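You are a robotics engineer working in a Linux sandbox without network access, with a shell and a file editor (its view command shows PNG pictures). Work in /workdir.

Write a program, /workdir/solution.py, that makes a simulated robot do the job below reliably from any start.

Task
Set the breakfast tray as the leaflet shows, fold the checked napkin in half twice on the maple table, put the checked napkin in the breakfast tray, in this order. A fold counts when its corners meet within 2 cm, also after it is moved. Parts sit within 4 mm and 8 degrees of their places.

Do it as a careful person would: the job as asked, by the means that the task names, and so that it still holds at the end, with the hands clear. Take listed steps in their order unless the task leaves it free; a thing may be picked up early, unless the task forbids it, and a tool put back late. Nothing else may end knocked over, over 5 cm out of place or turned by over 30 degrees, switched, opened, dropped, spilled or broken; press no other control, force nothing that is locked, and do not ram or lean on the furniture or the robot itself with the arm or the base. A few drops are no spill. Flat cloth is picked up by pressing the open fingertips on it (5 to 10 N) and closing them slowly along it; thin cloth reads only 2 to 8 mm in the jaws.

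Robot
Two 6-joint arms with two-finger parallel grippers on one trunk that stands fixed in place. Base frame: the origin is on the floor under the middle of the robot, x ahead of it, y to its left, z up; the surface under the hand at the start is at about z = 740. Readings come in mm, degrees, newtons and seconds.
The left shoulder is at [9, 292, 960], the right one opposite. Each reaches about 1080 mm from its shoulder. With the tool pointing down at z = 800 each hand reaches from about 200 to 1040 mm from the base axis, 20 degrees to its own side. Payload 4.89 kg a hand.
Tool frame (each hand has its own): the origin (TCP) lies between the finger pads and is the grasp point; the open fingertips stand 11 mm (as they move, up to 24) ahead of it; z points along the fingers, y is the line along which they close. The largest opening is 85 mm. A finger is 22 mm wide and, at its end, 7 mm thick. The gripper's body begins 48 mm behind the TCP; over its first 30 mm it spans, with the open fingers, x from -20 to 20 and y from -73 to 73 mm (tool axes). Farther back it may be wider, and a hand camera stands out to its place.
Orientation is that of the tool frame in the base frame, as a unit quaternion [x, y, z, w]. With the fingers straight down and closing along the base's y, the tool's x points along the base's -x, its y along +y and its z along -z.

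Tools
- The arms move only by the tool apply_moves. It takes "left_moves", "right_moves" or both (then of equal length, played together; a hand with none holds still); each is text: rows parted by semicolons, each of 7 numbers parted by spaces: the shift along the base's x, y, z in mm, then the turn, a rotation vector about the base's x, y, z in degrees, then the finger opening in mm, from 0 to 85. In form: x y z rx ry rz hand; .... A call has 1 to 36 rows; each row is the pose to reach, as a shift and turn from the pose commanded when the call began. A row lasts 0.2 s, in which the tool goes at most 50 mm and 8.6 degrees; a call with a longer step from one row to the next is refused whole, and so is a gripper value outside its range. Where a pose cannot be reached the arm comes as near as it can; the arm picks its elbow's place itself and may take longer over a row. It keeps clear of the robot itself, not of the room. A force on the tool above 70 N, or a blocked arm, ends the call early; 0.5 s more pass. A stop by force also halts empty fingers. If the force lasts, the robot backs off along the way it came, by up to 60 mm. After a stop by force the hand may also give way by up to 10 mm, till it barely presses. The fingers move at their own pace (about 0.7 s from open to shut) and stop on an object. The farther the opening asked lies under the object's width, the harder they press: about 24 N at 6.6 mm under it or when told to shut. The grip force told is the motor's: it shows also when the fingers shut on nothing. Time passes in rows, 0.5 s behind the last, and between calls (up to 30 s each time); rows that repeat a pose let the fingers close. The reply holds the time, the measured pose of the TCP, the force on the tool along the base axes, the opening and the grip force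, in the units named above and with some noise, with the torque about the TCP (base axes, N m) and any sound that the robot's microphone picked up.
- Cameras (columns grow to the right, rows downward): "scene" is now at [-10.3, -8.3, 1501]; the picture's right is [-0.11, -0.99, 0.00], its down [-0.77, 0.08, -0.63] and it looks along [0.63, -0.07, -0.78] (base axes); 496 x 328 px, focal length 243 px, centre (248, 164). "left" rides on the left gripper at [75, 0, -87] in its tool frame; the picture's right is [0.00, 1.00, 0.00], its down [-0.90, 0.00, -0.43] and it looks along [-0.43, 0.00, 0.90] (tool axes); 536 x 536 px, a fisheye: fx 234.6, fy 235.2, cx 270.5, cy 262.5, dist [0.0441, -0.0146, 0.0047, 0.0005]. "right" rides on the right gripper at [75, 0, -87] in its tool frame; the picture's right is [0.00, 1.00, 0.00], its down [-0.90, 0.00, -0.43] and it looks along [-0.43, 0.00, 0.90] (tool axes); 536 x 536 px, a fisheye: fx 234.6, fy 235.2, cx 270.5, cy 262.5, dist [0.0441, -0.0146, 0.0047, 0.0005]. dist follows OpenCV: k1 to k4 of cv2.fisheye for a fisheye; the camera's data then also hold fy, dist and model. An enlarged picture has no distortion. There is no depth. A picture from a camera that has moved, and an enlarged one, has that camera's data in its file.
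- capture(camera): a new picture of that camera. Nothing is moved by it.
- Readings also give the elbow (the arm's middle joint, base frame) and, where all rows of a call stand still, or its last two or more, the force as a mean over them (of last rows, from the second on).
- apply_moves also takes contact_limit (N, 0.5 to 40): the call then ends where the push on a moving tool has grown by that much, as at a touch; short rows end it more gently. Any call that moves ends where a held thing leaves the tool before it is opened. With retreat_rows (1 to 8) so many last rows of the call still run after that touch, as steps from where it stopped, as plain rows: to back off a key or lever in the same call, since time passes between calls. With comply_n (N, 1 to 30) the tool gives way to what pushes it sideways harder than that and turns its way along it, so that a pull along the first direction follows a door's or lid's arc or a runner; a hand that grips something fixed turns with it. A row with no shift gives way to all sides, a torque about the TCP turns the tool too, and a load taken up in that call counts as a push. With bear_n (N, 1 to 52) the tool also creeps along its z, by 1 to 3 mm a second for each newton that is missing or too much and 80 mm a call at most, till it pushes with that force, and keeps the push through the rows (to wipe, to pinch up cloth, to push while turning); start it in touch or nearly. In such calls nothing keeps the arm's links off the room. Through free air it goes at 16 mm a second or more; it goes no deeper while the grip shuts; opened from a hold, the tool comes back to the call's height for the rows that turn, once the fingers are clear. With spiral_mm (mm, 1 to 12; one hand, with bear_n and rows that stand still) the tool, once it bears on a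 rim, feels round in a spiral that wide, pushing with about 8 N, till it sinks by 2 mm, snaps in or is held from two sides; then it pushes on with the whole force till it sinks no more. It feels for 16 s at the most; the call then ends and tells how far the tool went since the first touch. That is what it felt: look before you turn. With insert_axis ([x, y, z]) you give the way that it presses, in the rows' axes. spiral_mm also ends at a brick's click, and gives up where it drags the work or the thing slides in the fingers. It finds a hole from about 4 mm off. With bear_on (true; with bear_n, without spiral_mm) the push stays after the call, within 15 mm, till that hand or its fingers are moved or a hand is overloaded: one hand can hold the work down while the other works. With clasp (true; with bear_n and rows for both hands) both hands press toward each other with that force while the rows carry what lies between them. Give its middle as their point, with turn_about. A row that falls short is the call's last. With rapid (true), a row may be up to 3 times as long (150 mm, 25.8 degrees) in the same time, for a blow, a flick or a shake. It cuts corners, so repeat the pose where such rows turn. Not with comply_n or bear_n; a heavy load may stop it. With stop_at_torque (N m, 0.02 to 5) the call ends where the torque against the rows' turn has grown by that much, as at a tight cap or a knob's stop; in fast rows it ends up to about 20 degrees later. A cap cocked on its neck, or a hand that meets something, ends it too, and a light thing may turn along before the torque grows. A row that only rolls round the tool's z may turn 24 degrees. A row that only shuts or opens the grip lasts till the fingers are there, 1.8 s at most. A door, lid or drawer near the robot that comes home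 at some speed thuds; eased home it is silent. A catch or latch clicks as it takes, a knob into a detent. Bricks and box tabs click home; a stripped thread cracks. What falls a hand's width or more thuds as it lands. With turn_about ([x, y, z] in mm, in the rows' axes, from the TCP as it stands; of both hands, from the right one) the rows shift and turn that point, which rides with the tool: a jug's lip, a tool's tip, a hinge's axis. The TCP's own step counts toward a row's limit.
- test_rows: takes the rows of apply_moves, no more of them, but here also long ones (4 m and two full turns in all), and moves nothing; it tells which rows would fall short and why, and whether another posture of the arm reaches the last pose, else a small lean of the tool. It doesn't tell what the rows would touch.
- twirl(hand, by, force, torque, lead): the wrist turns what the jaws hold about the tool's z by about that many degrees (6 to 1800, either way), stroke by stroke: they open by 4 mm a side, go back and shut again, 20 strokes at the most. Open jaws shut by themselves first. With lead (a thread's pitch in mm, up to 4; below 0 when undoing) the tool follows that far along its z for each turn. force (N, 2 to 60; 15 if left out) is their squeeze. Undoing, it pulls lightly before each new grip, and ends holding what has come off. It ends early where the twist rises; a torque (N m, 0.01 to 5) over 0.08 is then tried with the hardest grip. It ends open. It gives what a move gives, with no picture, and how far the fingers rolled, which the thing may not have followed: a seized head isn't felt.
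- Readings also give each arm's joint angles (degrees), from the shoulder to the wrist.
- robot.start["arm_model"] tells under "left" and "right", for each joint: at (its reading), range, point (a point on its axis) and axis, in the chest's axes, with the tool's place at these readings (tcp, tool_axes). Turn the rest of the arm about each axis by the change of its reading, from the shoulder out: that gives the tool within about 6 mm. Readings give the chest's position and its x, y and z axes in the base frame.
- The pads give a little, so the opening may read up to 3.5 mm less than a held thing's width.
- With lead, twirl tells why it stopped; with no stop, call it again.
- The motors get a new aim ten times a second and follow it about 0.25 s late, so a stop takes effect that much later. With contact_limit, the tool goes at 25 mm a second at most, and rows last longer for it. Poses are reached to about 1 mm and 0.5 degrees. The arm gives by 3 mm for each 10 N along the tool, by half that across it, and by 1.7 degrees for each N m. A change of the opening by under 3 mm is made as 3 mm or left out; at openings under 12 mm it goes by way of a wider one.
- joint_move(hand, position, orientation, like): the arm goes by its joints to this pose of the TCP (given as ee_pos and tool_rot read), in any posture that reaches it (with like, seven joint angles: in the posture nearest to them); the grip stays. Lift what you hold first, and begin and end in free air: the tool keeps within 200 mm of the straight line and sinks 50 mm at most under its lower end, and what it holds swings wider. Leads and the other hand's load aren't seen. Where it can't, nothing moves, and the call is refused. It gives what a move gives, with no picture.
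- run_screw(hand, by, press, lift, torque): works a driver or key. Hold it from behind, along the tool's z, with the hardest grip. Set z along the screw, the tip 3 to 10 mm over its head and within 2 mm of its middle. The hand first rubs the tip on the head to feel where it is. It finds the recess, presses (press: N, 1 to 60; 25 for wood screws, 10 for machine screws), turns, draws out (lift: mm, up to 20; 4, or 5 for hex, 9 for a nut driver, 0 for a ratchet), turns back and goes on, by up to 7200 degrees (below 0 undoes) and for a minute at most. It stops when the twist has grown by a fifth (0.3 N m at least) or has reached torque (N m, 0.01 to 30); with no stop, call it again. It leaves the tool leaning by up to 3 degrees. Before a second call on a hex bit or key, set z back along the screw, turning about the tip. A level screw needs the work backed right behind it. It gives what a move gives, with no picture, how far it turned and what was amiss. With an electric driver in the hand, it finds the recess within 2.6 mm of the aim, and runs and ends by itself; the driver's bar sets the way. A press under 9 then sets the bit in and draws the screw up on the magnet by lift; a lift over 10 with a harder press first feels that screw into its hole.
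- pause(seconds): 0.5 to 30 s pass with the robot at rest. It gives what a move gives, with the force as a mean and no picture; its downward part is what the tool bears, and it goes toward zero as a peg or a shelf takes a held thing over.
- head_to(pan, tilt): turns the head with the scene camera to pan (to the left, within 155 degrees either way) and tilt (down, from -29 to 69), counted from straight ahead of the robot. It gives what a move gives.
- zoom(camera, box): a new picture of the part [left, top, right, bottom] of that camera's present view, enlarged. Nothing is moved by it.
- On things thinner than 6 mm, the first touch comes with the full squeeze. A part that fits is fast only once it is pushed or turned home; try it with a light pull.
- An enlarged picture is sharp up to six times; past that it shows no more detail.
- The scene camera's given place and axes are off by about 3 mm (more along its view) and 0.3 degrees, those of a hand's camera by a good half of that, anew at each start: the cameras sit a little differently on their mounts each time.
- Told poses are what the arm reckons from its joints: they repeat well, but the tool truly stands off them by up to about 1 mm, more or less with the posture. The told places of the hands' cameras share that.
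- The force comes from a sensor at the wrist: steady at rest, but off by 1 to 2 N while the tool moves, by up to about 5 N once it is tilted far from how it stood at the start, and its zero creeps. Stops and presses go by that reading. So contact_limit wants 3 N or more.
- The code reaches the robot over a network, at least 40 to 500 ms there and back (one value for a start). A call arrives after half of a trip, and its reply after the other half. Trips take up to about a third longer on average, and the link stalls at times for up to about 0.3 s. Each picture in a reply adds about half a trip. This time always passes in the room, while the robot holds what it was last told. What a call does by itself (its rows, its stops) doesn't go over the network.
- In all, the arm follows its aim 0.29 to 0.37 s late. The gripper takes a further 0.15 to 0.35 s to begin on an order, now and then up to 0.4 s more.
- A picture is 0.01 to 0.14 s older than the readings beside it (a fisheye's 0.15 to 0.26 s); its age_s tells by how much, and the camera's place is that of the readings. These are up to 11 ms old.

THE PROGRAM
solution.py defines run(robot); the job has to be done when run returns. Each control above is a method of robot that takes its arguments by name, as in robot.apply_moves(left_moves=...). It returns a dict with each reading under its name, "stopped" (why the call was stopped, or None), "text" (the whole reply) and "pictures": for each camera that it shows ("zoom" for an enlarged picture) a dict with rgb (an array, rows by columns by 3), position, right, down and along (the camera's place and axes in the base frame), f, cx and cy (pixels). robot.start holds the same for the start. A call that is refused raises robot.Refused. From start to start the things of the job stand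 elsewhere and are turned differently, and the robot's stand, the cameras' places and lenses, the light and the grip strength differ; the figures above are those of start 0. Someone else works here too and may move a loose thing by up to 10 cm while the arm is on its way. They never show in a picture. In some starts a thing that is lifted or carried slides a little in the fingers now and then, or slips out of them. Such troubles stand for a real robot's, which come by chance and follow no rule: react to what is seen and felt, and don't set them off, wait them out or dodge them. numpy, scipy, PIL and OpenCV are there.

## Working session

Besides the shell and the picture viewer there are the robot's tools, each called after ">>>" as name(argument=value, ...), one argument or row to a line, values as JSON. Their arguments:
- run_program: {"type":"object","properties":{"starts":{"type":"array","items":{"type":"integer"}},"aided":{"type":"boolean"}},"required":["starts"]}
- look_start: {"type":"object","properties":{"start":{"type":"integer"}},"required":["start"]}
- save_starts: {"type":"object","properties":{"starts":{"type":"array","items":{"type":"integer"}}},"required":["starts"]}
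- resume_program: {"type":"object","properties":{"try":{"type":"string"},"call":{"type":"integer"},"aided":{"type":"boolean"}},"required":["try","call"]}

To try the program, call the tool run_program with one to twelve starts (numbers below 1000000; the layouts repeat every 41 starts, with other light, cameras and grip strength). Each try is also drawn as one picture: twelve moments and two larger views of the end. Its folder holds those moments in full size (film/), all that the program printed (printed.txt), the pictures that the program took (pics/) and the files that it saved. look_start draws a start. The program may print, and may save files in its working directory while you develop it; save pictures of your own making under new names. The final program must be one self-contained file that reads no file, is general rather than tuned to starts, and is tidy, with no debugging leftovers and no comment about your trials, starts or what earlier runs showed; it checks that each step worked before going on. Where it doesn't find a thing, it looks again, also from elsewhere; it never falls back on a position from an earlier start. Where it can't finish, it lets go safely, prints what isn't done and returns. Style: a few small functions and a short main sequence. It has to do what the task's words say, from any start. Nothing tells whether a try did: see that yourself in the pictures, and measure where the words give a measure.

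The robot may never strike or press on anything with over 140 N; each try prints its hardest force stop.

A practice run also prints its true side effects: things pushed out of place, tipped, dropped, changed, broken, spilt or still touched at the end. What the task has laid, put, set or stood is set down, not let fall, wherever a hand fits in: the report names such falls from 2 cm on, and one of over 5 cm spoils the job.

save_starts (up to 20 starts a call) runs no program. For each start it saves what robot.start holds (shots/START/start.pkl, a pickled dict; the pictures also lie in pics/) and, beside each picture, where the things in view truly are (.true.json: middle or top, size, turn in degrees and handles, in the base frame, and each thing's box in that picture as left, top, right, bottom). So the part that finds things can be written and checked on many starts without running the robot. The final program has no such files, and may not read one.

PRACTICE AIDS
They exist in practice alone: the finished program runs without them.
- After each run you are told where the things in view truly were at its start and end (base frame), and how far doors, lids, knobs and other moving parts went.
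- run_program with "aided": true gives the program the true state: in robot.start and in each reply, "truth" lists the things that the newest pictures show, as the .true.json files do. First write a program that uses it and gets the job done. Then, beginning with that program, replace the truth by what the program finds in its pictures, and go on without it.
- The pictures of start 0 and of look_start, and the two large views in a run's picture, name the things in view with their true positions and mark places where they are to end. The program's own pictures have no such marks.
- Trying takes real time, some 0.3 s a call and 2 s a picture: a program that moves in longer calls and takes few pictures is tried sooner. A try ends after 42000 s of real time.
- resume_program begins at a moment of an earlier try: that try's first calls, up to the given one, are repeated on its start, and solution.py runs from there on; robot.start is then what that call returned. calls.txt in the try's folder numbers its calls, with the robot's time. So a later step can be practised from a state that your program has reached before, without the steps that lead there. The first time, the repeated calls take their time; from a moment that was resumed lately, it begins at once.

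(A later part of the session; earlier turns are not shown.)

```bash
cd /workdir; ls; wc -l src/*.py dev/*.py; cat src/a_base.py
```

```text
__pycache__
dev
pics
runs
shots
solution.py
src
start0
view
   255 src/a_base.py
   201 src/b_tray.py
   216 src/c_see.py
   342 src/d_act.py
    62 src/e_napkin.py
    12 dev/brief.py
   118 dev/cloth.py
    20 dev/clothlog.py
    15 dev/dbg.py
    22 dev/e1.py
    18 dev/e10.py
    39 dev/e11.py
    18 dev/e12.py
    23 dev/e2.py
    30 dev/e3.py
    59 dev/e4.py
    35 dev/e5.py
   125 dev/e6.py
    91 dev/e7.py
    29 dev/e8.py
    15 dev/e9.py
    60 dev/fake.py
    44 dev/hooks.py
    27 dev/kin.py
    81 dev/lib.py
    17 dev/mont.py
    15 dev/multi.py
    16 dev/reach.py
    12 dev/show.py
    16 dev/t_col.py
    32 dev/t_col2.py
    50 dev/t_egg.py
    24 dev/t_egg2.py
    23 dev/t_holds.py
    23 dev/t_holes.py
     9 dev/t_lay.py
    16 dev/t_leaf.py
    17 dev/t_mask.py
    18 dev/t_prof.py
    17 dev/t_scene.py
    14 dev/tips.py
    21 dev/util.py
    10 dev/views.py
  2307 total
"""Set the breakfast tray, fold the checked napkin twice and lay it in the tray."""
from dataclasses import dataclass

import cv2
import numpy as np
from scipy import ndimage
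from scipy.spatial.transform import Rotation

HANDS = ('left', 'right')
KEEP = np.nan
TABLE = 740.0           # height of the table top
TOUCH = TABLE + 24.5    # height of the TCP when nearly shut fingertips rest on the table
ARM_BASE = {'left': np.array([60.0, 420.0]), 'right': np.array([60.0, -420.0])}
PARK = {'left': (400, 480), 'right': (400, -600)}
HIGH = 1065.0           # height of a parked hand


class Trouble(Exception):
    """A step cannot be finished."""


# ---------------------------------------------------------------- plane geometry

def unit(v):
    return np.asarray(v, float) / np.linalg.norm(v)


def perp(v):
    return np.array([-v[1], v[0]])


def heading(degrees):
    return np.array([np.cos(np.radians(degrees)), np.sin(np.radians(degrees))])


def bearing(v):
    return float(np.degrees(np.arctan2(v[1], v[0])))


def wrap(value, period):
    return (value + period / 2) % period - period / 2


def dist(a, b):
    return float(np.linalg.norm(np.subtract(a, b)))


# ---------------------------------------------------------------- arms and cameras

def pose(xy=(KEEP, KEEP), z=KEEP, yaw=KEEP, tilt=KEEP, lean=KEEP, grip=KEEP):
    """A hand's way point; what is left out stays as it is.

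    The fingers point down and close across the heading `yaw`. `tilt` swings them toward that
    heading, `lean` swings them to its left. The camera sits on the side opposite the heading.
    """
    return np.array([xy[0], xy[1], z, yaw, tilt, lean, grip], float)


def attitude(p):
    return Rotation.from_euler('ZXY', [p[3], p[5], 180 - p[4]], degrees=True)


def aim(point, back, yaw, tilt, grip=KEEP):
    """The way point from which the fingers point at a place, `back` mm away."""
    way = pose(point[:2], point[2], yaw, tilt, 0, grip)
    way[:3] -= attitude(way).apply([0, 0, back])
    return way


def easy_yaw(hand, xy, yaw):
    """Of the two headings that close the fingers along the same line, the one that suits the arm."""
    outward = bearing(xy - ARM_BASE[hand])
    return outward + wrap(yaw - outward, 180)


def project(picture, points):
    d = np.asarray(points, float) - picture['position']
    x, y, z = d @ picture['right'], d @ picture['down'], d @ picture['along']
    if picture.get('model') == 'fisheye':
        radius = np.hypot(x, y) + 1e-9
        angle = np.arctan2(radius, z)
        scale = angle * np.polyval([*picture['dist'][::-1], 1], angle ** 2) / radius
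    else:
        scale = 1 / np.maximum(z, 1e-3)
    return np.stack([picture['cx'] + picture['f'] * x * scale,
                     picture['cy'] + picture.get('fy', picture['f']) * y * scale], -1)


class Rig:
    """The robot, driven by absolute way points."""

    def __init__(self, robot):
        self.robot, self.reply = robot, robot.start
        self.yaw = {hand: 0.0 for hand in HANDS}
        self.grip = {hand: min(85.0, self.width(hand)) for hand in HANDS}
        self.cameras = dict(robot.start['pictures'])
        self.mounted = {hand: (self.position(hand), self.rotation(hand)) for hand in HANDS}
        self.offset = {hand: np.zeros(3) for hand in HANDS}

    def position(self, hand):
        return np.array(self.reply[hand + '_ee_pos'], float)

    def rotation(self, hand):
        return Rotation.from_quat(self.reply[hand + '_tool_rot'])

    def width(self, hand):
        return self.reply[hand + '_gripper_width']

    def pose(self, hand):
        upright = self.rotation(hand) * Rotation.from_euler('Y', -180, degrees=True)
        yaw, lean, tilt = upright.as_euler('ZXY', degrees=True)
        yaw = self.yaw[hand] + wrap(yaw - self.yaw[hand], 360)
        return np.array([*self.position(hand), yaw, -tilt, lean, self.grip[hand]])

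    def move(self, step=40, left=None, right=None, **options):
        """Take one hand or both through way points; tells why the move stopped early, if it did."""
        ways = {hand: np.atleast_2d(way) for hand, way in zip(HANDS, (left, right)) if way is not None}
        rapid = options.get('rapid')
        paths = {hand: [self.pose(hand)] for hand in ways}
        for k in range(max(map(len, ways.values()))):
            legs = {hand: np.nan_to_num((way[k] if k < len(way) else pose()) - paths[hand][-1])
                    for hand, way in ways.items()}
            count = max(max(np.linalg.norm(leg[:3]) / step, np.abs(leg[3:6]).sum() / (20 if rapid else 8))
                        for leg in legs.values())
            count = max(1, int(np.ceil(count)))
            for hand, leg in legs.items():
                start = paths[hand][-1]
                paths[hand] += [start + leg * (i + 1) / count for i in range(count)]
                if rapid:
                    paths[hand].append(start + leg)
        for first in range(1, len(next(iter(paths.values()))), 36):
            stopped = self.send({hand: path[first:first + 36] for hand, path in paths.items()}, options)
            if stopped:
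                return stopped
        return None

    def travel(self, **ways):
        """A quick move through free air."""
        return self.move(step=100, rapid=True, **ways)

    def insist(self, step=40, **ways):
        """A move that goes on to its last way point when it is cut short, as by a slip."""
        if self.move(step, **ways):
            self.move(step, **{hand: np.atleast_2d(way)[-1] for hand, way in ways.items()})

    def rows(self, paths):
        rows = {}
        for hand, path in paths.items():
            origin, back = self.position(hand), self.rotation(hand).inv()
            table = [(*(p[:3] - origin), *(attitude(p) * back).as_rotvec(degrees=True),
                      np.clip(np.nan_to_num(p[6], nan=self.grip[hand]), 0, 85)) for p in path]
            rows[hand + '_moves'] = '; '.join(' '.join(f'{v:.2f}' for v in row) for row in table)
        return rows

    def reaches(self, **paths):
        return 'fall short' not in self.robot.test_rows(**self.rows(paths))['text']

    def send(self, paths, options):
        self.reply = self.robot.apply_moves(**self.rows(paths), **options)
        for hand, path in paths.items():
            self.yaw[hand], self.grip[hand] = path[-1][3], path[-1][6]
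        return self.reply['stopped']

    def capture(self, camera):
        self.cameras[camera] = self.robot.capture(camera=camera)['pictures'][camera]
        if camera in HANDS:
            self.mounted[camera] = self.position(camera), self.rotation(camera)
        return self.cameras[camera]

    def camera(self, name):
        """A camera's data at its present place."""
        data = dict(self.cameras[name])
        if name in HANDS:
            origin, rotation = self.mounted[name]
            turn = self.rotation(name) * rotation.inv()
            data.update({axis: turn.apply(np.array(data[axis])) for axis in ('right', 'down', 'along')})
            data['position'] = self.position(name) + turn.apply(data['position'] - origin)
        return data

    def zoom(self, camera, xy, half, z=TABLE):
        """An enlarged picture of a level square."""
        data = self.camera(camera)
        seen = project(data, [(xy[0] + a, xy[1] + b, z) for a in (-half, half) for b in (-half, half)])
        size = np.array(data['rgb'].shape[1::-1])
        low = np.clip(seen.min(0), 0, size - 24)
        high = np.clip(seen.max(0), low + 24, size)
        picture = dict(self.robot.zoom(camera=camera, box=[int(v) for v in (*low, *high)])['pictures']['zoom'])
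        if camera in HANDS:
            picture['position'] = picture['position'] + self.rotation(camera).apply(self.offset[camera])
        return picture

    def tiles(self, camera, xy, half, z=TABLE):
        """The same in four quarters, for more detail."""
        steps = (-half / 2, half / 2)
        return [self.zoom(camera, (xy[0] + a, xy[1] + b), half / 2 + 12, z) for a in steps for b in steps]


# ---------------------------------------------------------------- top views

def blur(image, sigma):
    return cv2.GaussianBlur(np.asarray(image, np.float32), (0, 0), sigma)


def morph(mask, operation, radius):
    disc = cv2.getStructuringElement(cv2.MORPH_ELLIPSE, (2 * int(radius) + 1,) * 2)
    return cv2.morphologyEx(mask.astype(np.uint8), operation, disc) > 0


def away(mask):
    return cv2.distanceTransform((~mask).astype(np.uint8), cv2.DIST_L2, 5)


def largest(mask, weight=None):
    labels, count = ndimage.label(mask)
    if not count:
        return mask
    return labels == 1 + np.argmax(ndimage.sum(mask if weight is None else weight, labels, range(1, count + 1)))


class Top:
    """Pictures laid on a level plane; rows run along x, columns along y.

    `light`, `red` and `yellow` are logarithms of the brightness and of two colour ratios, less
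    their values on the bare table, so they depend neither on exposure nor on colour cast.
    """

    def __init__(self, pictures, centre, half, z=TABLE + 2, scale=1.0):
        self.z, self.scale, self.origin = z, scale, np.asarray(centre[:2], float) - half
        self.eye = np.asarray(pictures[0]['position'])
        steps = np.arange(int(2 * half / scale)) * scale
        grid = np.broadcast_arrays(self.origin[0] + steps[:, None], self.origin[1] + steps[None, :], float(z))
        total = weight = 0
        for picture in pictures:
            u, v = np.moveaxis(project(picture, np.stack(grid, -1)) - 0.5, -1, 0).astype(np.float32)
            rows, columns = picture['rgb'].shape[:2]
            share = np.clip(np.minimum(np.minimum(u, columns - 1 - u), np.minimum(v, rows - 1 - v)), 0, 40)
            total = total + share[..., None] * cv2.remap(np.ascontiguousarray(picture['rgb']), u, v, cv2.INTER_LINEAR)
            weight = weight + share
        self.seen = weight > 0
        self.rgb = total / np.maximum(weight, 1e-6)[..., None]
        level = np.clip(blur(self.rgb, 1) / 255, 0.02, 0.985)
        r, g, b = np.moveaxis(np.log(level) - 0.18 * np.log(1 - level ** 4), -1, 0)
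        rough = blur(np.abs(blur(g - b, 2) - blur(g - b, 8)), 6)
        plain = self.seen & (rough < 0.035) & (g - b > 0.15)
        plain = plain if plain.any() else np.ones_like(plain)
        bare = plain & (r > np.percentile(r[plain], 80) - 0.25)
        self.light, self.red, self.yellow = (c - np.median(c[bare]) for c in (r, r - g, g - b))

    def world(self, cells):
        return self.origin + np.asarray(cells, float) * self.scale

    def at(self, image, xy):
        cells = (np.asarray(xy) - self.origin) / self.scale
        flat = cells.reshape(-1, 2).T
        return ndimage.map_coordinates(np.asarray(image, np.float32), flat, order=1).reshape(cells.shape[:-1])
```

```bash
cd /workdir; cat src/c_see.py; cat src/e_napkin.py
```

```text
# ---------------------------------------------------------------- seeing the napkin

SIDE = 293.0    # length of the napkin's side
CHECK = 33.5    # period of its pattern
BORDER = 4.4    # a hem runs this far outside the middle of a stripe
ACROSS = np.linspace(2, 2 + CHECK, 16, endpoint=False)


@dataclass
class Corner:
    """A square corner; the cloth lies between its side `first` and the side left of that."""
    tip: np.ndarray
    first: np.ndarray

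    @property
    def second(self):
        return perp(self.first)


@dataclass
class Hem:
    """A straight piece of the napkin's own border, with the cloth on its left."""
    start: np.ndarray
    end: np.ndarray
    quality: float
    first_corner: Corner = None
    last_corner: Corner = None

    @property
    def along(self):
        return unit(self.end - self.start)

    @property
    def length(self):
        return dist(self.start, self.end)


def cloth_mask(top):
    """Where the napkin is. Its colours lie on one curve from white to yellow; wood is redder."""
    lit = top.seen & (top.light > -1.3)
    tint = np.clip(top.yellow, -0.3, 0.7)
    curve = np.array([-0.23, 0.36, -0.055])
    dots = morph(lit & (top.yellow > 0.26) & (top.red - np.polyval(curve, tint) < 0.07), cv2.MORPH_OPEN, 2 / top.scale)
    dots &= largest(away(dots) * top.scale < 24, dots)
    if dots.sum() * top.scale ** 2 < 400:
        return None
    gap = away(dots) * top.scale
    core = morph(dots, cv2.MORPH_CLOSE, 20 / top.scale) & lit
    curve[1:] += np.polyfit(tint[core], (top.red - np.polyval(curve, tint))[core], 1)
    shade = top.light - blur(top.light * dots, 14 / top.scale) / (blur(dots, 14 / top.scale) + 1e-12)
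    features = np.dstack([70 + 900 * (top.red - np.polyval(curve, tint)),
                          120 + 150 * np.minimum(top.yellow, -0.22), 120 + 25 * np.clip(shade, -3, 0.2)])
    labels = np.where((gap > 32) | ~top.seen, cv2.GC_BGD, cv2.GC_PR_BGD).astype(np.uint8)
    labels[core | (lit & (gap < 24) & (features[..., 0] < 88) & (shade > -0.3))] = cv2.GC_PR_FGD
    labels[morph(dots, cv2.MORPH_ERODE, 2 / top.scale) | morph(core, cv2.MORPH_ERODE, 10 / top.scale)] = cv2.GC_FGD
    box = ndimage.find_objects((gap < 48).astype(int))[0]
    part = np.ascontiguousarray(labels[box])
    cv2.setRNGSeed(0)
    cv2.grabCut(np.ascontiguousarray(features[box].clip(0, 255).astype(np.uint8)), part, None,
                np.zeros((1, 65)), np.zeros((1, 65)), 2, cv2.GC_INIT_WITH_MASK)
    labels[box] = part
    return ndimage.binary_fill_holes(largest(morph(labels & 1, cv2.MORPH_OPEN, 2 / top.scale)))


def straight_runs(outline, tolerance=4.0, least=45):
    count, ring, runs, last = len(outline), np.vstack([outline, outline]), [], 0
    for first in range(count):
        last, grew = max(last, first + 2), False
        while last + 1 < first + count:
            chord = ring[first:last + 2] - ring[first]
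            if np.abs(chord @ perp(chord[-1])).max() >= tolerance * np.linalg.norm(chord[-1]):
                break
            last, grew = last + 1, True
        if grew and dist(ring[last], ring[first]) >= least:
            runs.append(ring[first:last + 1])
    return runs


def hem_offset(wave):
    """How far a hem lies from the line at which the phase of the stripes was taken."""
    return wrap(np.angle(wave) * CHECK / (2 * np.pi) - BORDER, CHECK / 2)


class Cloth:
    """The napkin in a top view: its outline, hems and corners."""

    def __init__(self, top, mask):
        self.top, self.mask = top, mask.astype(np.float32)
        self.pattern = np.clip(1 - np.exp(-top.yellow - 0.24), 0, 0.62)
        self.pattern /= np.percentile(self.pattern[mask], 90)
        self.centre = top.world(np.argwhere(mask).mean(0))
        self.area = mask.sum() * top.scale ** 2
        self.outline = self.trace(mask)
        self.hems = self.find_hems()
        self.corners = []
        for corner in filter(None, (c for hem in self.hems for c in (hem.first_corner, hem.last_corner))):
            if all(dist(corner.tip, known.tip) > 12 for known in self.corners):
                self.corners.append(corner)

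    def trace(self, mask, spacing=3.0):
        contour = max(cv2.findContours(mask.astype(np.uint8), cv2.RETR_EXTERNAL, cv2.CHAIN_APPROX_NONE)[0], key=len)
        ring = self.top.world(ndimage.gaussian_filter1d(contour[:, 0, ::-1].astype(float), 2, axis=0, mode='wrap'))
        if cv2.contourArea(ring.astype(np.float32), oriented=True) < 0:
            ring = ring[::-1]
        ring = np.vstack([ring, ring[:1]])
        run = np.r_[0, np.cumsum(np.linalg.norm(np.diff(ring, axis=0), axis=1))]
        return np.stack([np.interp(np.arange(0, run[-1], spacing), run, c) for c in ring.T], 1)

    def covers(self, xy):
        return self.top.at(self.mask, xy) > 0.5

    def weave(self, origin, along, lengths, depths=ACROSS):
        """Complex amplitudes of the stripes that run along a strip and of those that cross it."""
        strip = self.top.at(self.pattern, origin + lengths[:, None, None] * along + depths[None, :, None] * perp(along))
        strip = (strip - strip.mean()) / 0.16
        return (np.mean(strip * np.exp(2j * np.pi * depths / CHECK)[None, :]),
                np.mean(strip * np.exp(2j * np.pi * lengths / CHECK)[:, None]))

    def hem_along(self, run):
        """The hem that a straight run of the outline follows; None where it is a mere fold."""
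        middle = run[2:-2].mean(0)
        along = np.linalg.svd(run[2:-2] - middle, full_matrices=False)[2][0]
        along *= np.sign(along @ (run[-1] - run[0]))
        lengths = np.arange((run[0] - middle) @ along, (run[-1] - middle) @ along, 2.0)
        waves = {turn: self.weave(middle, heading(bearing(along) + turn), lengths)[0] for turn in range(-10, 11)}
        turn = max(waves, key=lambda t: abs(waves[t]))
        wave = waves[turn]
        if abs(wave) < 0.55 or abs(hem_offset(wave)) > 4 or abs(np.radians(turn)) * np.ptp(lengths) > 9:
            return None
        along = heading(bearing(along) + turn)
        line = middle + perp(along) * hem_offset(wave) + np.arange(lengths[0] - 25, lengths[-1] + 25)[:, None] * along
        line = line[largest(self.covers(line + 7 * perp(along)) & ~self.covers(line - 9 * perp(along)))]
        return Hem(line[0], line[-1], abs(wave)) if len(line) > 40 else None

    def corner_at(self, guess, first_side):
        """The napkin's own corner near a place, if the cloth lies flat there, left of `first_side`."""
        sides = [heading(bearing(first_side) + turn) for turn in range(-12, 13, 2)]
        x = max(sides, key=lambda side: np.abs(self.weave(guess, side, ACROSS)).sum())
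        y, waves = perp(x), np.array(self.weave(guess, x, ACROSS))
        if np.abs(waves).min() < 0.55 or np.abs(hem_offset(waves)).max() > 5.5:
            return None
        corner = guess + y * hem_offset(waves[0]) + x * hem_offset(waves[1])
        out = np.arange(10, 45, 3.0)[:, None]
        inside, outside = (self.covers(corner + np.vstack([out * x + d * y, out * y + d * x])).mean() for d in (6, -6))
        return Corner(corner, x) if inside > 0.9 and outside < 0.1 else None

    def grain(self, xy):
        """Heading of the threads round a place, to a quarter turn."""
        slope = np.dstack(np.gradient(blur(self.pattern, 2))) @ (1, 1j) * morph(self.mask, cv2.MORPH_ERODE, 5)
        weight = np.exp(-np.sum((self.top.world(np.dstack(np.indices(slope.shape))) - xy) ** 2, -1) / 800)
        return np.degrees(np.angle(np.sum(weight * np.abs(slope) ** 2 * np.exp(4j * np.angle(slope))))) / 4

    def rough_corners(self):
        """Tips of the outline whose sides roughly follow the threads."""
        ring, found = self.outline, []
        ahead, behind = ((np.roll(ring, shift, 0) - ring) @ (1, 1j) for shift in (-12, 12))
        angle = np.angle(behind / ahead, deg=True) % 360
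        for k in np.flatnonzero((angle == ndimage.minimum_filter1d(angle, 15, mode='wrap')) & (angle < 145)):
            inward = np.angle(ahead[k], deg=True) + angle[k] / 2
            turn = wrap(self.grain(ring[k] + 38 * heading(inward)) - inward + 45, 90)
            if abs(turn) < 32:
                found.append(Corner(ring[k], heading(inward - 45 + turn)))
        return found

    def outer_corner(self, guess, first_side):
        """The square corner of the outline near a place, whether hems or folds make it."""
        ring, outward = self.outline, -unit(first_side + perp(first_side))
        near = np.linalg.norm(ring - guess, axis=1) < 70
        if not near.any():
            return None
        ring = np.roll(ring, -np.argmax(np.where(near, ring @ outward, -np.inf)), 0)
        ahead, behind = ring[4:22], ring[-21:-3]

        def misfit(x):
            offsets = np.r_[ahead @ perp(x) - np.median(ahead @ perp(x)), behind @ x - np.median(behind @ x)]
            return np.abs(offsets).mean()

        x = min((heading(bearing(first_side) + turn) for turn in range(-25, 26)), key=misfit)
        tip = x * np.median(behind @ x) + perp(x) * np.median(ahead @ perp(x))
        return Corner(tip, x) if misfit(x) < 4 else None

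    def box(self):
        """The corners of the rectangle that fits the outline best, and how far the outline strays from it."""
        ring, tangents = self.outline, np.roll(self.outline, -3, 0) - np.roll(self.outline, 3, 0)
        tangents = tangents @ (1, 1j)
        yaw = np.degrees(np.angle(np.sum(tangents ** 4))) / 4
        sides = [heading(yaw + 90 * k) for k in range(4)]
        lines = [np.median(ring[np.abs(np.angle(tangents / (side @ (1, 1j)))) < np.pi / 4] @ perp(side)) for side in sides]
        depth = np.min([ring @ perp(side) - line for side, line in zip(sides, lines)], 0)
        return ([Corner(perp(sides[k]) * lines[k] + perp(sides[k - 1]) * lines[k - 1], sides[k]) for k in range(4)],
                np.abs(depth).max())

    def find_hems(self):
        found, kept = filter(None, map(self.hem_along, straight_runs(self.outline))), []
        for hem in sorted(found, key=lambda h: -h.length * min(h.quality, 0.9)):
            middle = (hem.start + hem.end) / 2
            if not any(k.along @ hem.along > 0.9 and 0 < (middle - k.start) @ k.along < k.length for k in kept):
                hem.first_corner = self.corner_at(hem.start, hem.along)
                hem.last_corner = self.corner_at(hem.end, perp(hem.along))
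                kept.append(hem)
        return kept


def see_edge(top, guess):
    """Where along x the table's front edge runs, from the step in brightness and colour."""
    band = np.abs(top.world(np.indices(top.light.shape)[0][:, :1])[:, 0] - guess) < 25
    step = sum(np.abs(np.median(np.gradient(image, axis=0), axis=1)) for image in (top.light, top.red, top.yellow))
    return top.world((np.argmax(blur(step[:, None], 1)[:, 0] * band), 0))[0]


def see_cloth(pictures, centre, half, z=TABLE + 2, scale=1.0):
    top = Top(pictures, centre, half, z, scale)
    mask = cloth_mask(top)
    return Cloth(top, mask) if mask is not None and mask.sum() * scale ** 2 > 1500 else None


# ---------------------------------------------------------------- the napkin's steps

def fold_once(rig, bench, cloth, dice):
    """Spread the napkin further; if two of its corners can be held, fold it. Tells whether it was folded."""
    options = [(hold.promise + dice.uniform(0, 15), hold) for hold in holds(cloth, bench)]
    for promise, hold in sorted(options, key=lambda option: -option[0])[:8]:
        stance = promise > 95 and approach(rig, hold)
        if stance:
            return swing(rig, bench.lane, hold, stance, SIDE, 1)
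    lift_by_tip(rig, bench.lane, [(promise + dice.uniform(0, 30), *rest) for promise, *rest in tips(cloth, bench)])
    return False


def fold_again(rig, lane):
    """Check the first fold and make the second; gives the corners of the square if both are neat."""
    corners = neat(look_down(rig, lane + (115, 0), 190), SIDE, SIDE / 2, 7)
    if not corners:
        return None
    k = int(np.argmin([corner.first[0] for corner in corners]))
    far, near = corners[k], corners[(k + 1) % 4]
    width = dist(far.tip, near.tip)
    hold = corner_hold(far, near, width)
    stance = approach(rig, hold)
    if not stance or not swing(rig, lane, hold, stance, width, 2):
        return None
    return neat(look_down(rig, lane + (115, 0), 135), SIDE / 2 + 2, SIDE / 2, 9)


def stow(rig, bench, corners):
    """Carry the folded napkin to the tray; tells whether it lies neatly on the tray's floor."""
    jutting = push_to_edge(rig, bench.lane, corners)
    if not jutting or not take_corner(rig, *jutting):
        return False
    lay_in_tray(rig, bench.tray)
    corners = neat(look_down(rig, bench.tray.middle, 150), SIDE / 2 + 3, SIDE / 2, 14)
    return bool(corners) and min(bench.tray.depth(corner.tip) for corner in corners) > 0


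def shake_out(rig, bench, cloth, dice):
    """Undo folds by lifting the napkin at a far tip, where its layers join."""
    lift_by_tip(rig, bench.lane, [(promise + spot[0] + dice.uniform(0, 60), spot, inward)
                                  for promise, spot, inward in tips(cloth, bench)])


def fold_and_stow(rig, bench):
    """Go on spreading and folding till the napkin lies neatly in the tray."""
    dice, patience = np.random.default_rng(0), 6
    for _ in range(40):
        cloth = find_napkin(rig, bench)
        if not patience or dist(cloth.centre, bench.lane + (130, 0)) > 200:
            shake_out(rig, bench, cloth, dice)
            patience = 6
        elif fold_once(rig, bench, cloth, dice):
            corners = fold_again(rig, bench.lane)
            if corners and stow(rig, bench, corners):
                return
            patience = 0
        else:
            patience -= 1
    raise Trouble('the napkin is not folded twice and laid in the tray')
```

```bash
cd /workdir; cat src/d_act.py
```

```text
# ---------------------------------------------------------------- handling the napkin

GAPE = 42.0             # opening at the start of a pinch
REACH = GAPE / 2 + 7    # a pinch is centred this far inside the hem, so both fingertips stand on the cloth
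MARGIN = 15.0           # and this far from the corner beside it
NEAREST = 113.0         # least distance between the two hands
HANG = 300.0            # height from which the napkin hangs free
JUT = 34.0              # how far the folded napkin stands out over the table's edge to be gripped
SCOOP = -50.0           # heading along which the fingers come at it there
PRESS = 4.0             # force with which fingertips smooth or slide the cloth


@dataclass
class Hold:
    """Two pinches on one border, in the order that has the cloth on the left.

    Each is a place and the border's direction there. `taut` is how far apart they may be drawn,
    and `corners` counts those of them that sit at one of the napkin's own corners.
    """
    places: tuple
    directions: tuple
    taut: float
    corners: int

    @property
    def span(self):
        return dist(*self.places)

    @property
    def turn(self):
        """Heading from the border into the cloth."""
        return float(wrap(bearing(self.places[0] - self.places[1]) - 90, 360))

    @property
    def promise(self):
        skew = max(abs(wrap(bearing(way) - self.turn - 90, 180)) for way in self.directions)
        return self.span + 45 * self.corners - 0.35 * abs(self.turn) - 3 * max(0.0, skew - 10)


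def corner_hold(first, last, length, corners=2):
    margin = MARGIN if corners == 2 else MARGIN + 7
    places = (first.tip + margin * first.first + REACH * first.second,
              last.tip + margin * last.second + REACH * last.first)
    return Hold(places, (first.first, -last.second), length - 2 * margin, corners)


def hem_holds(hem):
    """Holds on a hem: at its ends, and farther in for where an end is out of reach."""
    ends = [corner.tip + sign * MARGIN * hem.along if corner else None
            for corner, sign in ((hem.first_corner, 1), (hem.last_corner, -1))]
    firsts = [ends[0]] + [hem.start + d * hem.along for d in (24, 50, 80)]
    lasts = [ends[1]] + [hem.end - d * hem.along for d in (24, 50, 80)]
    inward = REACH * perp(hem.along)
    return [Hold((a + inward, b + inward), (hem.along, hem.along), (b - a) @ hem.along, int(i * j == 0))
            for i, a in enumerate(firsts) for j, b in enumerate(lasts) if a is not None and b is not None]


def holds(cloth, bench):
    """The ways to take the napkin with both hands."""
    found = [hold for hem in cloth.hems for hold in hem_holds(hem)]
    ends = [(corner, 1) for corner in cloth.corners] + [(corner, 0) for corner in cloth.rough_corners()]
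    for a, own_a in ends:
        for b, own_b in ends:
            way = b.tip - a.tip
            if 120 < np.hypot(*way) < SIDE + 12 and min(unit(way) @ a.first, -unit(way) @ b.second) > 0.85:
                found.append(corner_hold(a, b, SIDE, own_a + own_b))
    return [hold for hold in found if min(hold.span, hold.taut) > 85
            and all(bench.free(place, perp(along)) and cloth.covers(place + 20 * perp(along))
                    for place, along in zip(hold.places, hold.directions))]


def tips(cloth, bench):
    """Places to lift the napkin by with one hand: how promising each is, and the way into the cloth from it."""
    options = [(dist(c.tip, cloth.centre) + 60, c.tip, unit(c.first + c.second)) for c in cloth.corners]
    ring = cloth.outline
    for tip, before, after in zip(ring[::3], np.roll(ring, 12, 0)[::3], np.roll(ring, -12, 0)[::3]):
        inward = perp(unit(after - before))
        if cloth.covers(tip + 45 * inward):
            options.append((dist(tip, cloth.centre) + ((before + after) - 2 * tip) @ inward - 50, tip, inward))
    return [(promise, tip + 30 * inward, inward) for promise, tip, inward in options
            if bench.free(tip + 30 * inward, inward) and dist(tip, ARM_BASE['right']) < 890]


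def look_down(rig, xy, half=230):
    """Look at a square of the table with the right hand's camera."""
    rig.travel(left=pose(PARK['left'], HIGH, 0, 0, 0, 85), right=pose(xy + (50, 0), TABLE + 1.9 * half, 0, 0, 0, 85))
    return see_cloth(rig.tiles('right', xy, half), xy, half)


def fingers_at(xy, height, yaw, tilt=0.0):
    """The way point that has the tips of nearly shut fingers at a height above the table."""
    return aim(np.array([*xy, TABLE + height]), TOUCH - TABLE, yaw, tilt)


def abreast(middle, span, height, turn=0.0):
    """Way points for two hands that hold a border, cameras outward. They lean apart where the wrists would meet."""
    tilt = max(0.0, NEAREST + 120 * np.sin(np.radians(turn)) ** 2 - span) / 9
    side = heading(turn + 90) * span / 2
    return {'left': fingers_at(middle + side, height, turn - 90, tilt),
            'right': fingers_at(middle - side, height, turn + 90, tilt)}


def together(steps):
    return {hand: [step[hand] for step in steps] for hand in steps[0]}


def raised(ways, height, grip=KEEP):
    return {hand: np.r_[way[:2], way[2] + height, way[3:6], grip] for hand, way in ways.items()}


def stroke(rig, hands, start, end, force, shift=(0.0, 0.0)):
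    """Let a push on the table build up, then move the fingers at an even pace while the hands shift.

    The slight rocking keeps the rows at their normal length.
    """
    shares = [0, 0, *np.linspace(0, 1, int(abs(end - start) / 5) + 1)]
    rig.move(bear_n=force, **{hand: [pose(rig.position(hand)[:2] + share * np.array(shift),
                                          yaw=rig.pose(hand)[3] + 0.6 * (k % 2 == 0), grip=start + share * (end - start))
                                     for k, share in enumerate(shares)] for hand in hands})


def pinch(rig, ways, clearance, force):
    """Press open fingertips on the cloth and close them."""
    rig.move(**together([raised(ways, 45, GAPE), raised(ways, clearance)]))
    rig.move(contact_limit=4, **raised(ways, -12))
    stroke(rig, ways, GAPE, 0, force)


def unpinch(rig, hands, shift=(0.0, 0.0)):
    """Undo a pinch: the fingertips press lightly and draw the ridge flat as they open."""
    rig.move(contact_limit=3, **{hand: pose(z=TOUCH - 8) for hand in hands})
    stroke(rig, hands, 0, GAPE, PRESS, shift)
    rig.move(step=30, **{hand: pose(z=TOUCH + 70) for hand in hands})


def holding(rig):
    return [hand for hand in HANDS if rig.grip[hand] < 1 and rig.width(hand) > 0.8]


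def grasp(rig, ways, clearance, thick=()):
    """Pinch till every hand feels cloth, and the hands named in `thick` two layers of it."""
    missed = ways
    for force in (7, 10, 10):
        pinch(rig, missed, clearance, force)
        missed = {hand: way for hand, way in missed.items() if rig.width(hand) < (3.2 if hand in thick else 0.8)}
        if not missed:
            return True
        unpinch(rig, missed)
    if holding(rig):
        unpinch(rig, holding(rig))
    return False


def trail_out(rig, lane, hand, side):
    """Trail the napkin along the table from the place that one hand holds; it starts on the given side."""
    other = HANDS[hand == 'left']
    start, end = (lane + (130, y * side) for y in (210, -210))
    rig.insist(**{hand: pose(z=TOUCH + 300), other: [pose(z=HIGH, grip=85), pose(PARK[other], HIGH, 0, 0, 0)]})
    rig.insist(**{hand: [fingers_at(start, 350, 0), pose(), fingers_at(end, 10, 0)]})
    unpinch(rig, [hand])


def lift_by_tip(rig, lane, options):
    """Take the napkin at the best of some places with the right hand and trail it out behind the front edge."""
    if not options:
        raise Trouble('the napkin lies where the fingers cannot get at it')
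    _, spot, inward = max(options, key=lambda option: option[0])
    yaw = easy_yaw('right', spot, bearing(inward) - 90)
    ways = {'right': fingers_at(spot, 0, yaw)}
    rig.travel(**raised(ways, 150, GAPE))
    if grasp(rig, ways, 25):
        trail_out(rig, lane, 'right', np.sign(inward @ heading(yaw + 90)))


def approach(rig, hold):
    """How both hands can stand over a hold, turned its way or the opposite way, and the way points to it."""
    middle = np.mean(hold.places, 0)
    for turn, order in ((hold.turn, (0, 1)), (wrap(hold.turn + 180, 360), (1, 0))):
        ways = abreast(middle, hold.span, 0, turn)
        for hand, k in zip(HANDS, order):
            ways[hand][3] += wrap(bearing(hold.directions[k]) - ways[hand][3], 180)
        steps = [abreast(middle, 340, 220), abreast(middle, 290, 190, turn), raised(ways, 110, GAPE), ways]
        if abs(turn) < 105 and rig.reaches(**together(steps)):
            return turn, steps
    return None


def hoist(rig, lane, hold, turn):
    """Lift the napkin till it hangs and draw the hands apart till its border is taut; tells their distance."""
    start, end = np.mean(hold.places, 0), lane + (80, 0)
    span = hold.taut if hold.taut < hold.span + 10 else hold.span
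    rig.insist(**together([abreast(start + k * (end - start), hold.span + k * (span - hold.span),
                                   130 + k * (HANG - 130), turn * (1 - k)) for k in np.linspace(0, 1, 5)]))
    if span < hold.taut and len(holding(rig)) == 2:
        if rig.move(step=2.5, contact_limit=4, **abreast(end, hold.taut, HANG)):
            return dist(rig.position('left'), rig.position('right')) - 6
    return hold.taut


def draw_on(rig, lane, span, depth):
    """Draw the lower half of the hanging napkin onto the table over the front edge, which smooths it."""
    rig.insist(**together([abreast(lane + (-10, 0), span, HANG), abreast(lane + (-10, 0), span, 185)]))
    rig.insist(step=28, **together([abreast(lane + (x, 0), span, z) for x, z in ((140, 185), (depth, 105))]))


def lay_down(rig, lane, span):
    """Leave the held border on the napkin, well behind the one that lies in front."""
    rig.insist(step=30, **together([abreast(lane + (x, 0), span, z) for x, z in ((230, 100), (205, 50), (168, 14))]))
    rig.move(**{hand: pose(grip=GAPE) for hand in HANDS})
    rig.move(step=30, **{hand: pose(z=TOUCH + 90) for hand in HANDS})


def trailing_corners(rig, lane, span):
    """The two corners that lie on the table while the opposite border is held, the left one first."""
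    corners = []
    for hand, side, first_side in (('left', 1, heading(-90)), ('right', -1, heading(0))):
        guess = lane + (50, side * (span / 2 + MARGIN))
        cloth = see_cloth([rig.zoom(hand, guess, 90)], guess, 90)
        corners.append(cloth and cloth.outer_corner(guess, first_side))
    return None if None in corners else [corner.tip for corner in corners]


def fold_over(rig, corners, span, slide):
    """Bring the held corners down on the lying ones and open the pinches, the outer fingertips by `slide`."""
    middle, turn = np.mean(corners, 0), bearing(corners[0] - corners[1]) - 90
    inset = REACH - GAPE / 2 + slide
    rig.insist(step=20, **together([abreast(middle + x * heading(turn), span, z, turn)
                                    for x, z in ((120, 95), (60, 55), (inset, 25), (inset, 10))]))
    unpinch(rig, HANDS, (GAPE / 2 - slide) * heading(turn))


def swing(rig, lane, hold, stance, length, layers):
    """Lift the napkin by a hold and lay it out; if it hangs true from a border of that length, fold it in half.

    Of two layers the lower would not follow a fingertip that slides outward, so there that one stands still.
    """
    turn, steps = stance
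    rig.travel(**together(steps[:-1]))
    if not grasp(rig, steps[-1], 10, ['right'] if layers == 2 else []):
        return False
    span = hoist(rig, lane, hold, turn)
    if len(holding(rig)) == 1:
        hand, = holding(rig)
        trail_out(rig, lane, hand, (1 if hand == 'left' else -1) * (1 if turn == hold.turn else -1))
    if len(holding(rig)) < 2:
        return False
    true = hold.corners == 2 and turn == hold.turn and span > hold.taut - 10
    draw_on(rig, lane, span, 210 if true else 230)
    corners = true and len(holding(rig)) == 2 and trailing_corners(rig, lane, span)
    if corners and abs(dist(*corners) - length) < 11:
        fold_over(rig, corners, span, GAPE / 2 if layers == 1 else 0)
        return True
    lay_down(rig, lane, span)
    return False


def neat(cloth, length, width, slack):
    """The corners of the napkin if it lies as a rectangle of that size."""
    if cloth is None:
        return None
    corners, stray = cloth.box()
    sides = sorted(dist(corners[k].tip, corners[k + 1].tip) for k in range(2))
    return corners if max(abs(sides[1] - length), abs(sides[0] - width), stray - 3) < slack else None


def slide(rig, spot, yaw, path):
    """Press two fingertips on the folded napkin and slide it through places and headings of the hand."""
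    ways = {'right': fingers_at(spot, 0, yaw)}
    rig.travel(**raised(ways, 90, 80))
    rig.move(**raised(ways, 14))
    rig.move(contact_limit=3, **raised(ways, -16))
    rig.move(step=14, bear_n=PRESS, right=[pose(spot), pose(spot)] + [pose(xy, yaw=turned) for xy, turned in path])
    rig.move(step=30, right=pose(z=TOUCH + 60))


def push_to_edge(rig, lane, corners):
    """Slide the folded napkin till its open corner, the near right one at first, is the near left one and juts out.

    Tells where that corner is, and where along x the edge runs.
    """
    goal, turn = np.array([lane[0] + 73 - JUT, -230.0]), 90
    for _ in range(3):
        centre = np.mean([corner.tip for corner in corners], 0)
        skew = wrap(bearing(corners[0].first), 90)
        slide(rig, centre, skew + turn, [(np.array([min(centre[0], lane[0] + 85), centre[1]]), 0), (goal, 0)])
        cloth = look_down(rig, goal, 135)
        corners, turn = neat(cloth, SIDE / 2, SIDE / 2, 14), 0
        if not corners:
            break
        tip, edge = max((corner.tip for corner in corners), key=lambda xy: xy @ (-1, 1)), see_edge(cloth.top, lane[0])
        if abs(edge - tip[0] - JUT) < 6:
            return tip, edge
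        goal[0] += edge - tip[0] - JUT
    return None


def under(xy, height, lean, opening):
    """The way point of the leaning right hand that has its lower fingertip at a place."""
    way = pose(xy, TABLE + height, SCOOP + 90, 0, -lean, opening)
    way[:3] -= attitude(way).apply([0, opening / 2, np.interp(opening, (0, 41, 60, 85), (24.5, 23.5, 20.5, 11))])
    return way


def take_corner(rig, tip, edge):
    """Grip all layers of the jutting corner by their faces and lift the napkin."""
    ahead = heading(SCOOP)
    spot = tip + ahead * (edge - 14 - tip[0]) / ahead[0]
    for lean in (55, 50, 45, 40):
        steps = [under(spot, 110, 0, 75)] + [under(spot - back * ahead, z, lean, 75)
                                             for back, z in ((20, 50), (42, 10), (42, -30), (14, -36))]
        if rig.reaches(right=steps):
            break
    rig.travel(right=steps[:2])
    rig.move(step=25, right=steps[2:])
    for _ in range(3):
        rise = [under(spot, z, lean, opening) for z, opening in zip(np.linspace(-36, 6, 7), np.linspace(75, 33, 7))]
        if not rig.move(contact_limit=4, right=rise):
            break
        spot = spot - (5, 0)
    rig.move(right=[under(spot, 6, lean, opening) for opening in (22, 11, 0)])
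    rig.insist(step=25, right=[under(spot + 25 * ahead, 70, 0.7 * lean, 0),
                               fingers_at(spot + 110 * ahead, 200, SCOOP + 90), pose(z=TOUCH + HANG)])
    return 'right' in holding(rig)


def lay_in_tray(rig, tray):
    """Trail the hanging napkin across the tray's floor, away from the block, and wipe the fingers off its corner."""
    centre, length, floor = tray.middle, SIDE / 2 ** 0.5 - 27, FLOOR - TABLE
    outward = bearing(centre - ARM_BASE['right'])
    back = min((heading(tray.yaw + a) for a in (45, 135)), key=lambda v: abs(wrap(bearing(v) + 90 - outward, 180)))
    yaw, end = easy_yaw('right', centre, bearing(back) + 90), centre - 70 * back

    def above(share, height):
        return fingers_at(end + share * length * back, floor + height, yaw)

    rig.insist(step=30, right=[above(1.1, HANG), above(1.1, length + 15), pose(), pose()])
    rig.insist(step=20, right=[above(1.1, length), above(0.3, 0.25 * length), above(0, 9)])
    rig.move(right=pose(grip=16))
    rig.move(step=12, right=[above(-0.12, 11), above(-0.2, 30)])
    rig.move(right=pose(z=TOUCH + 120))
```

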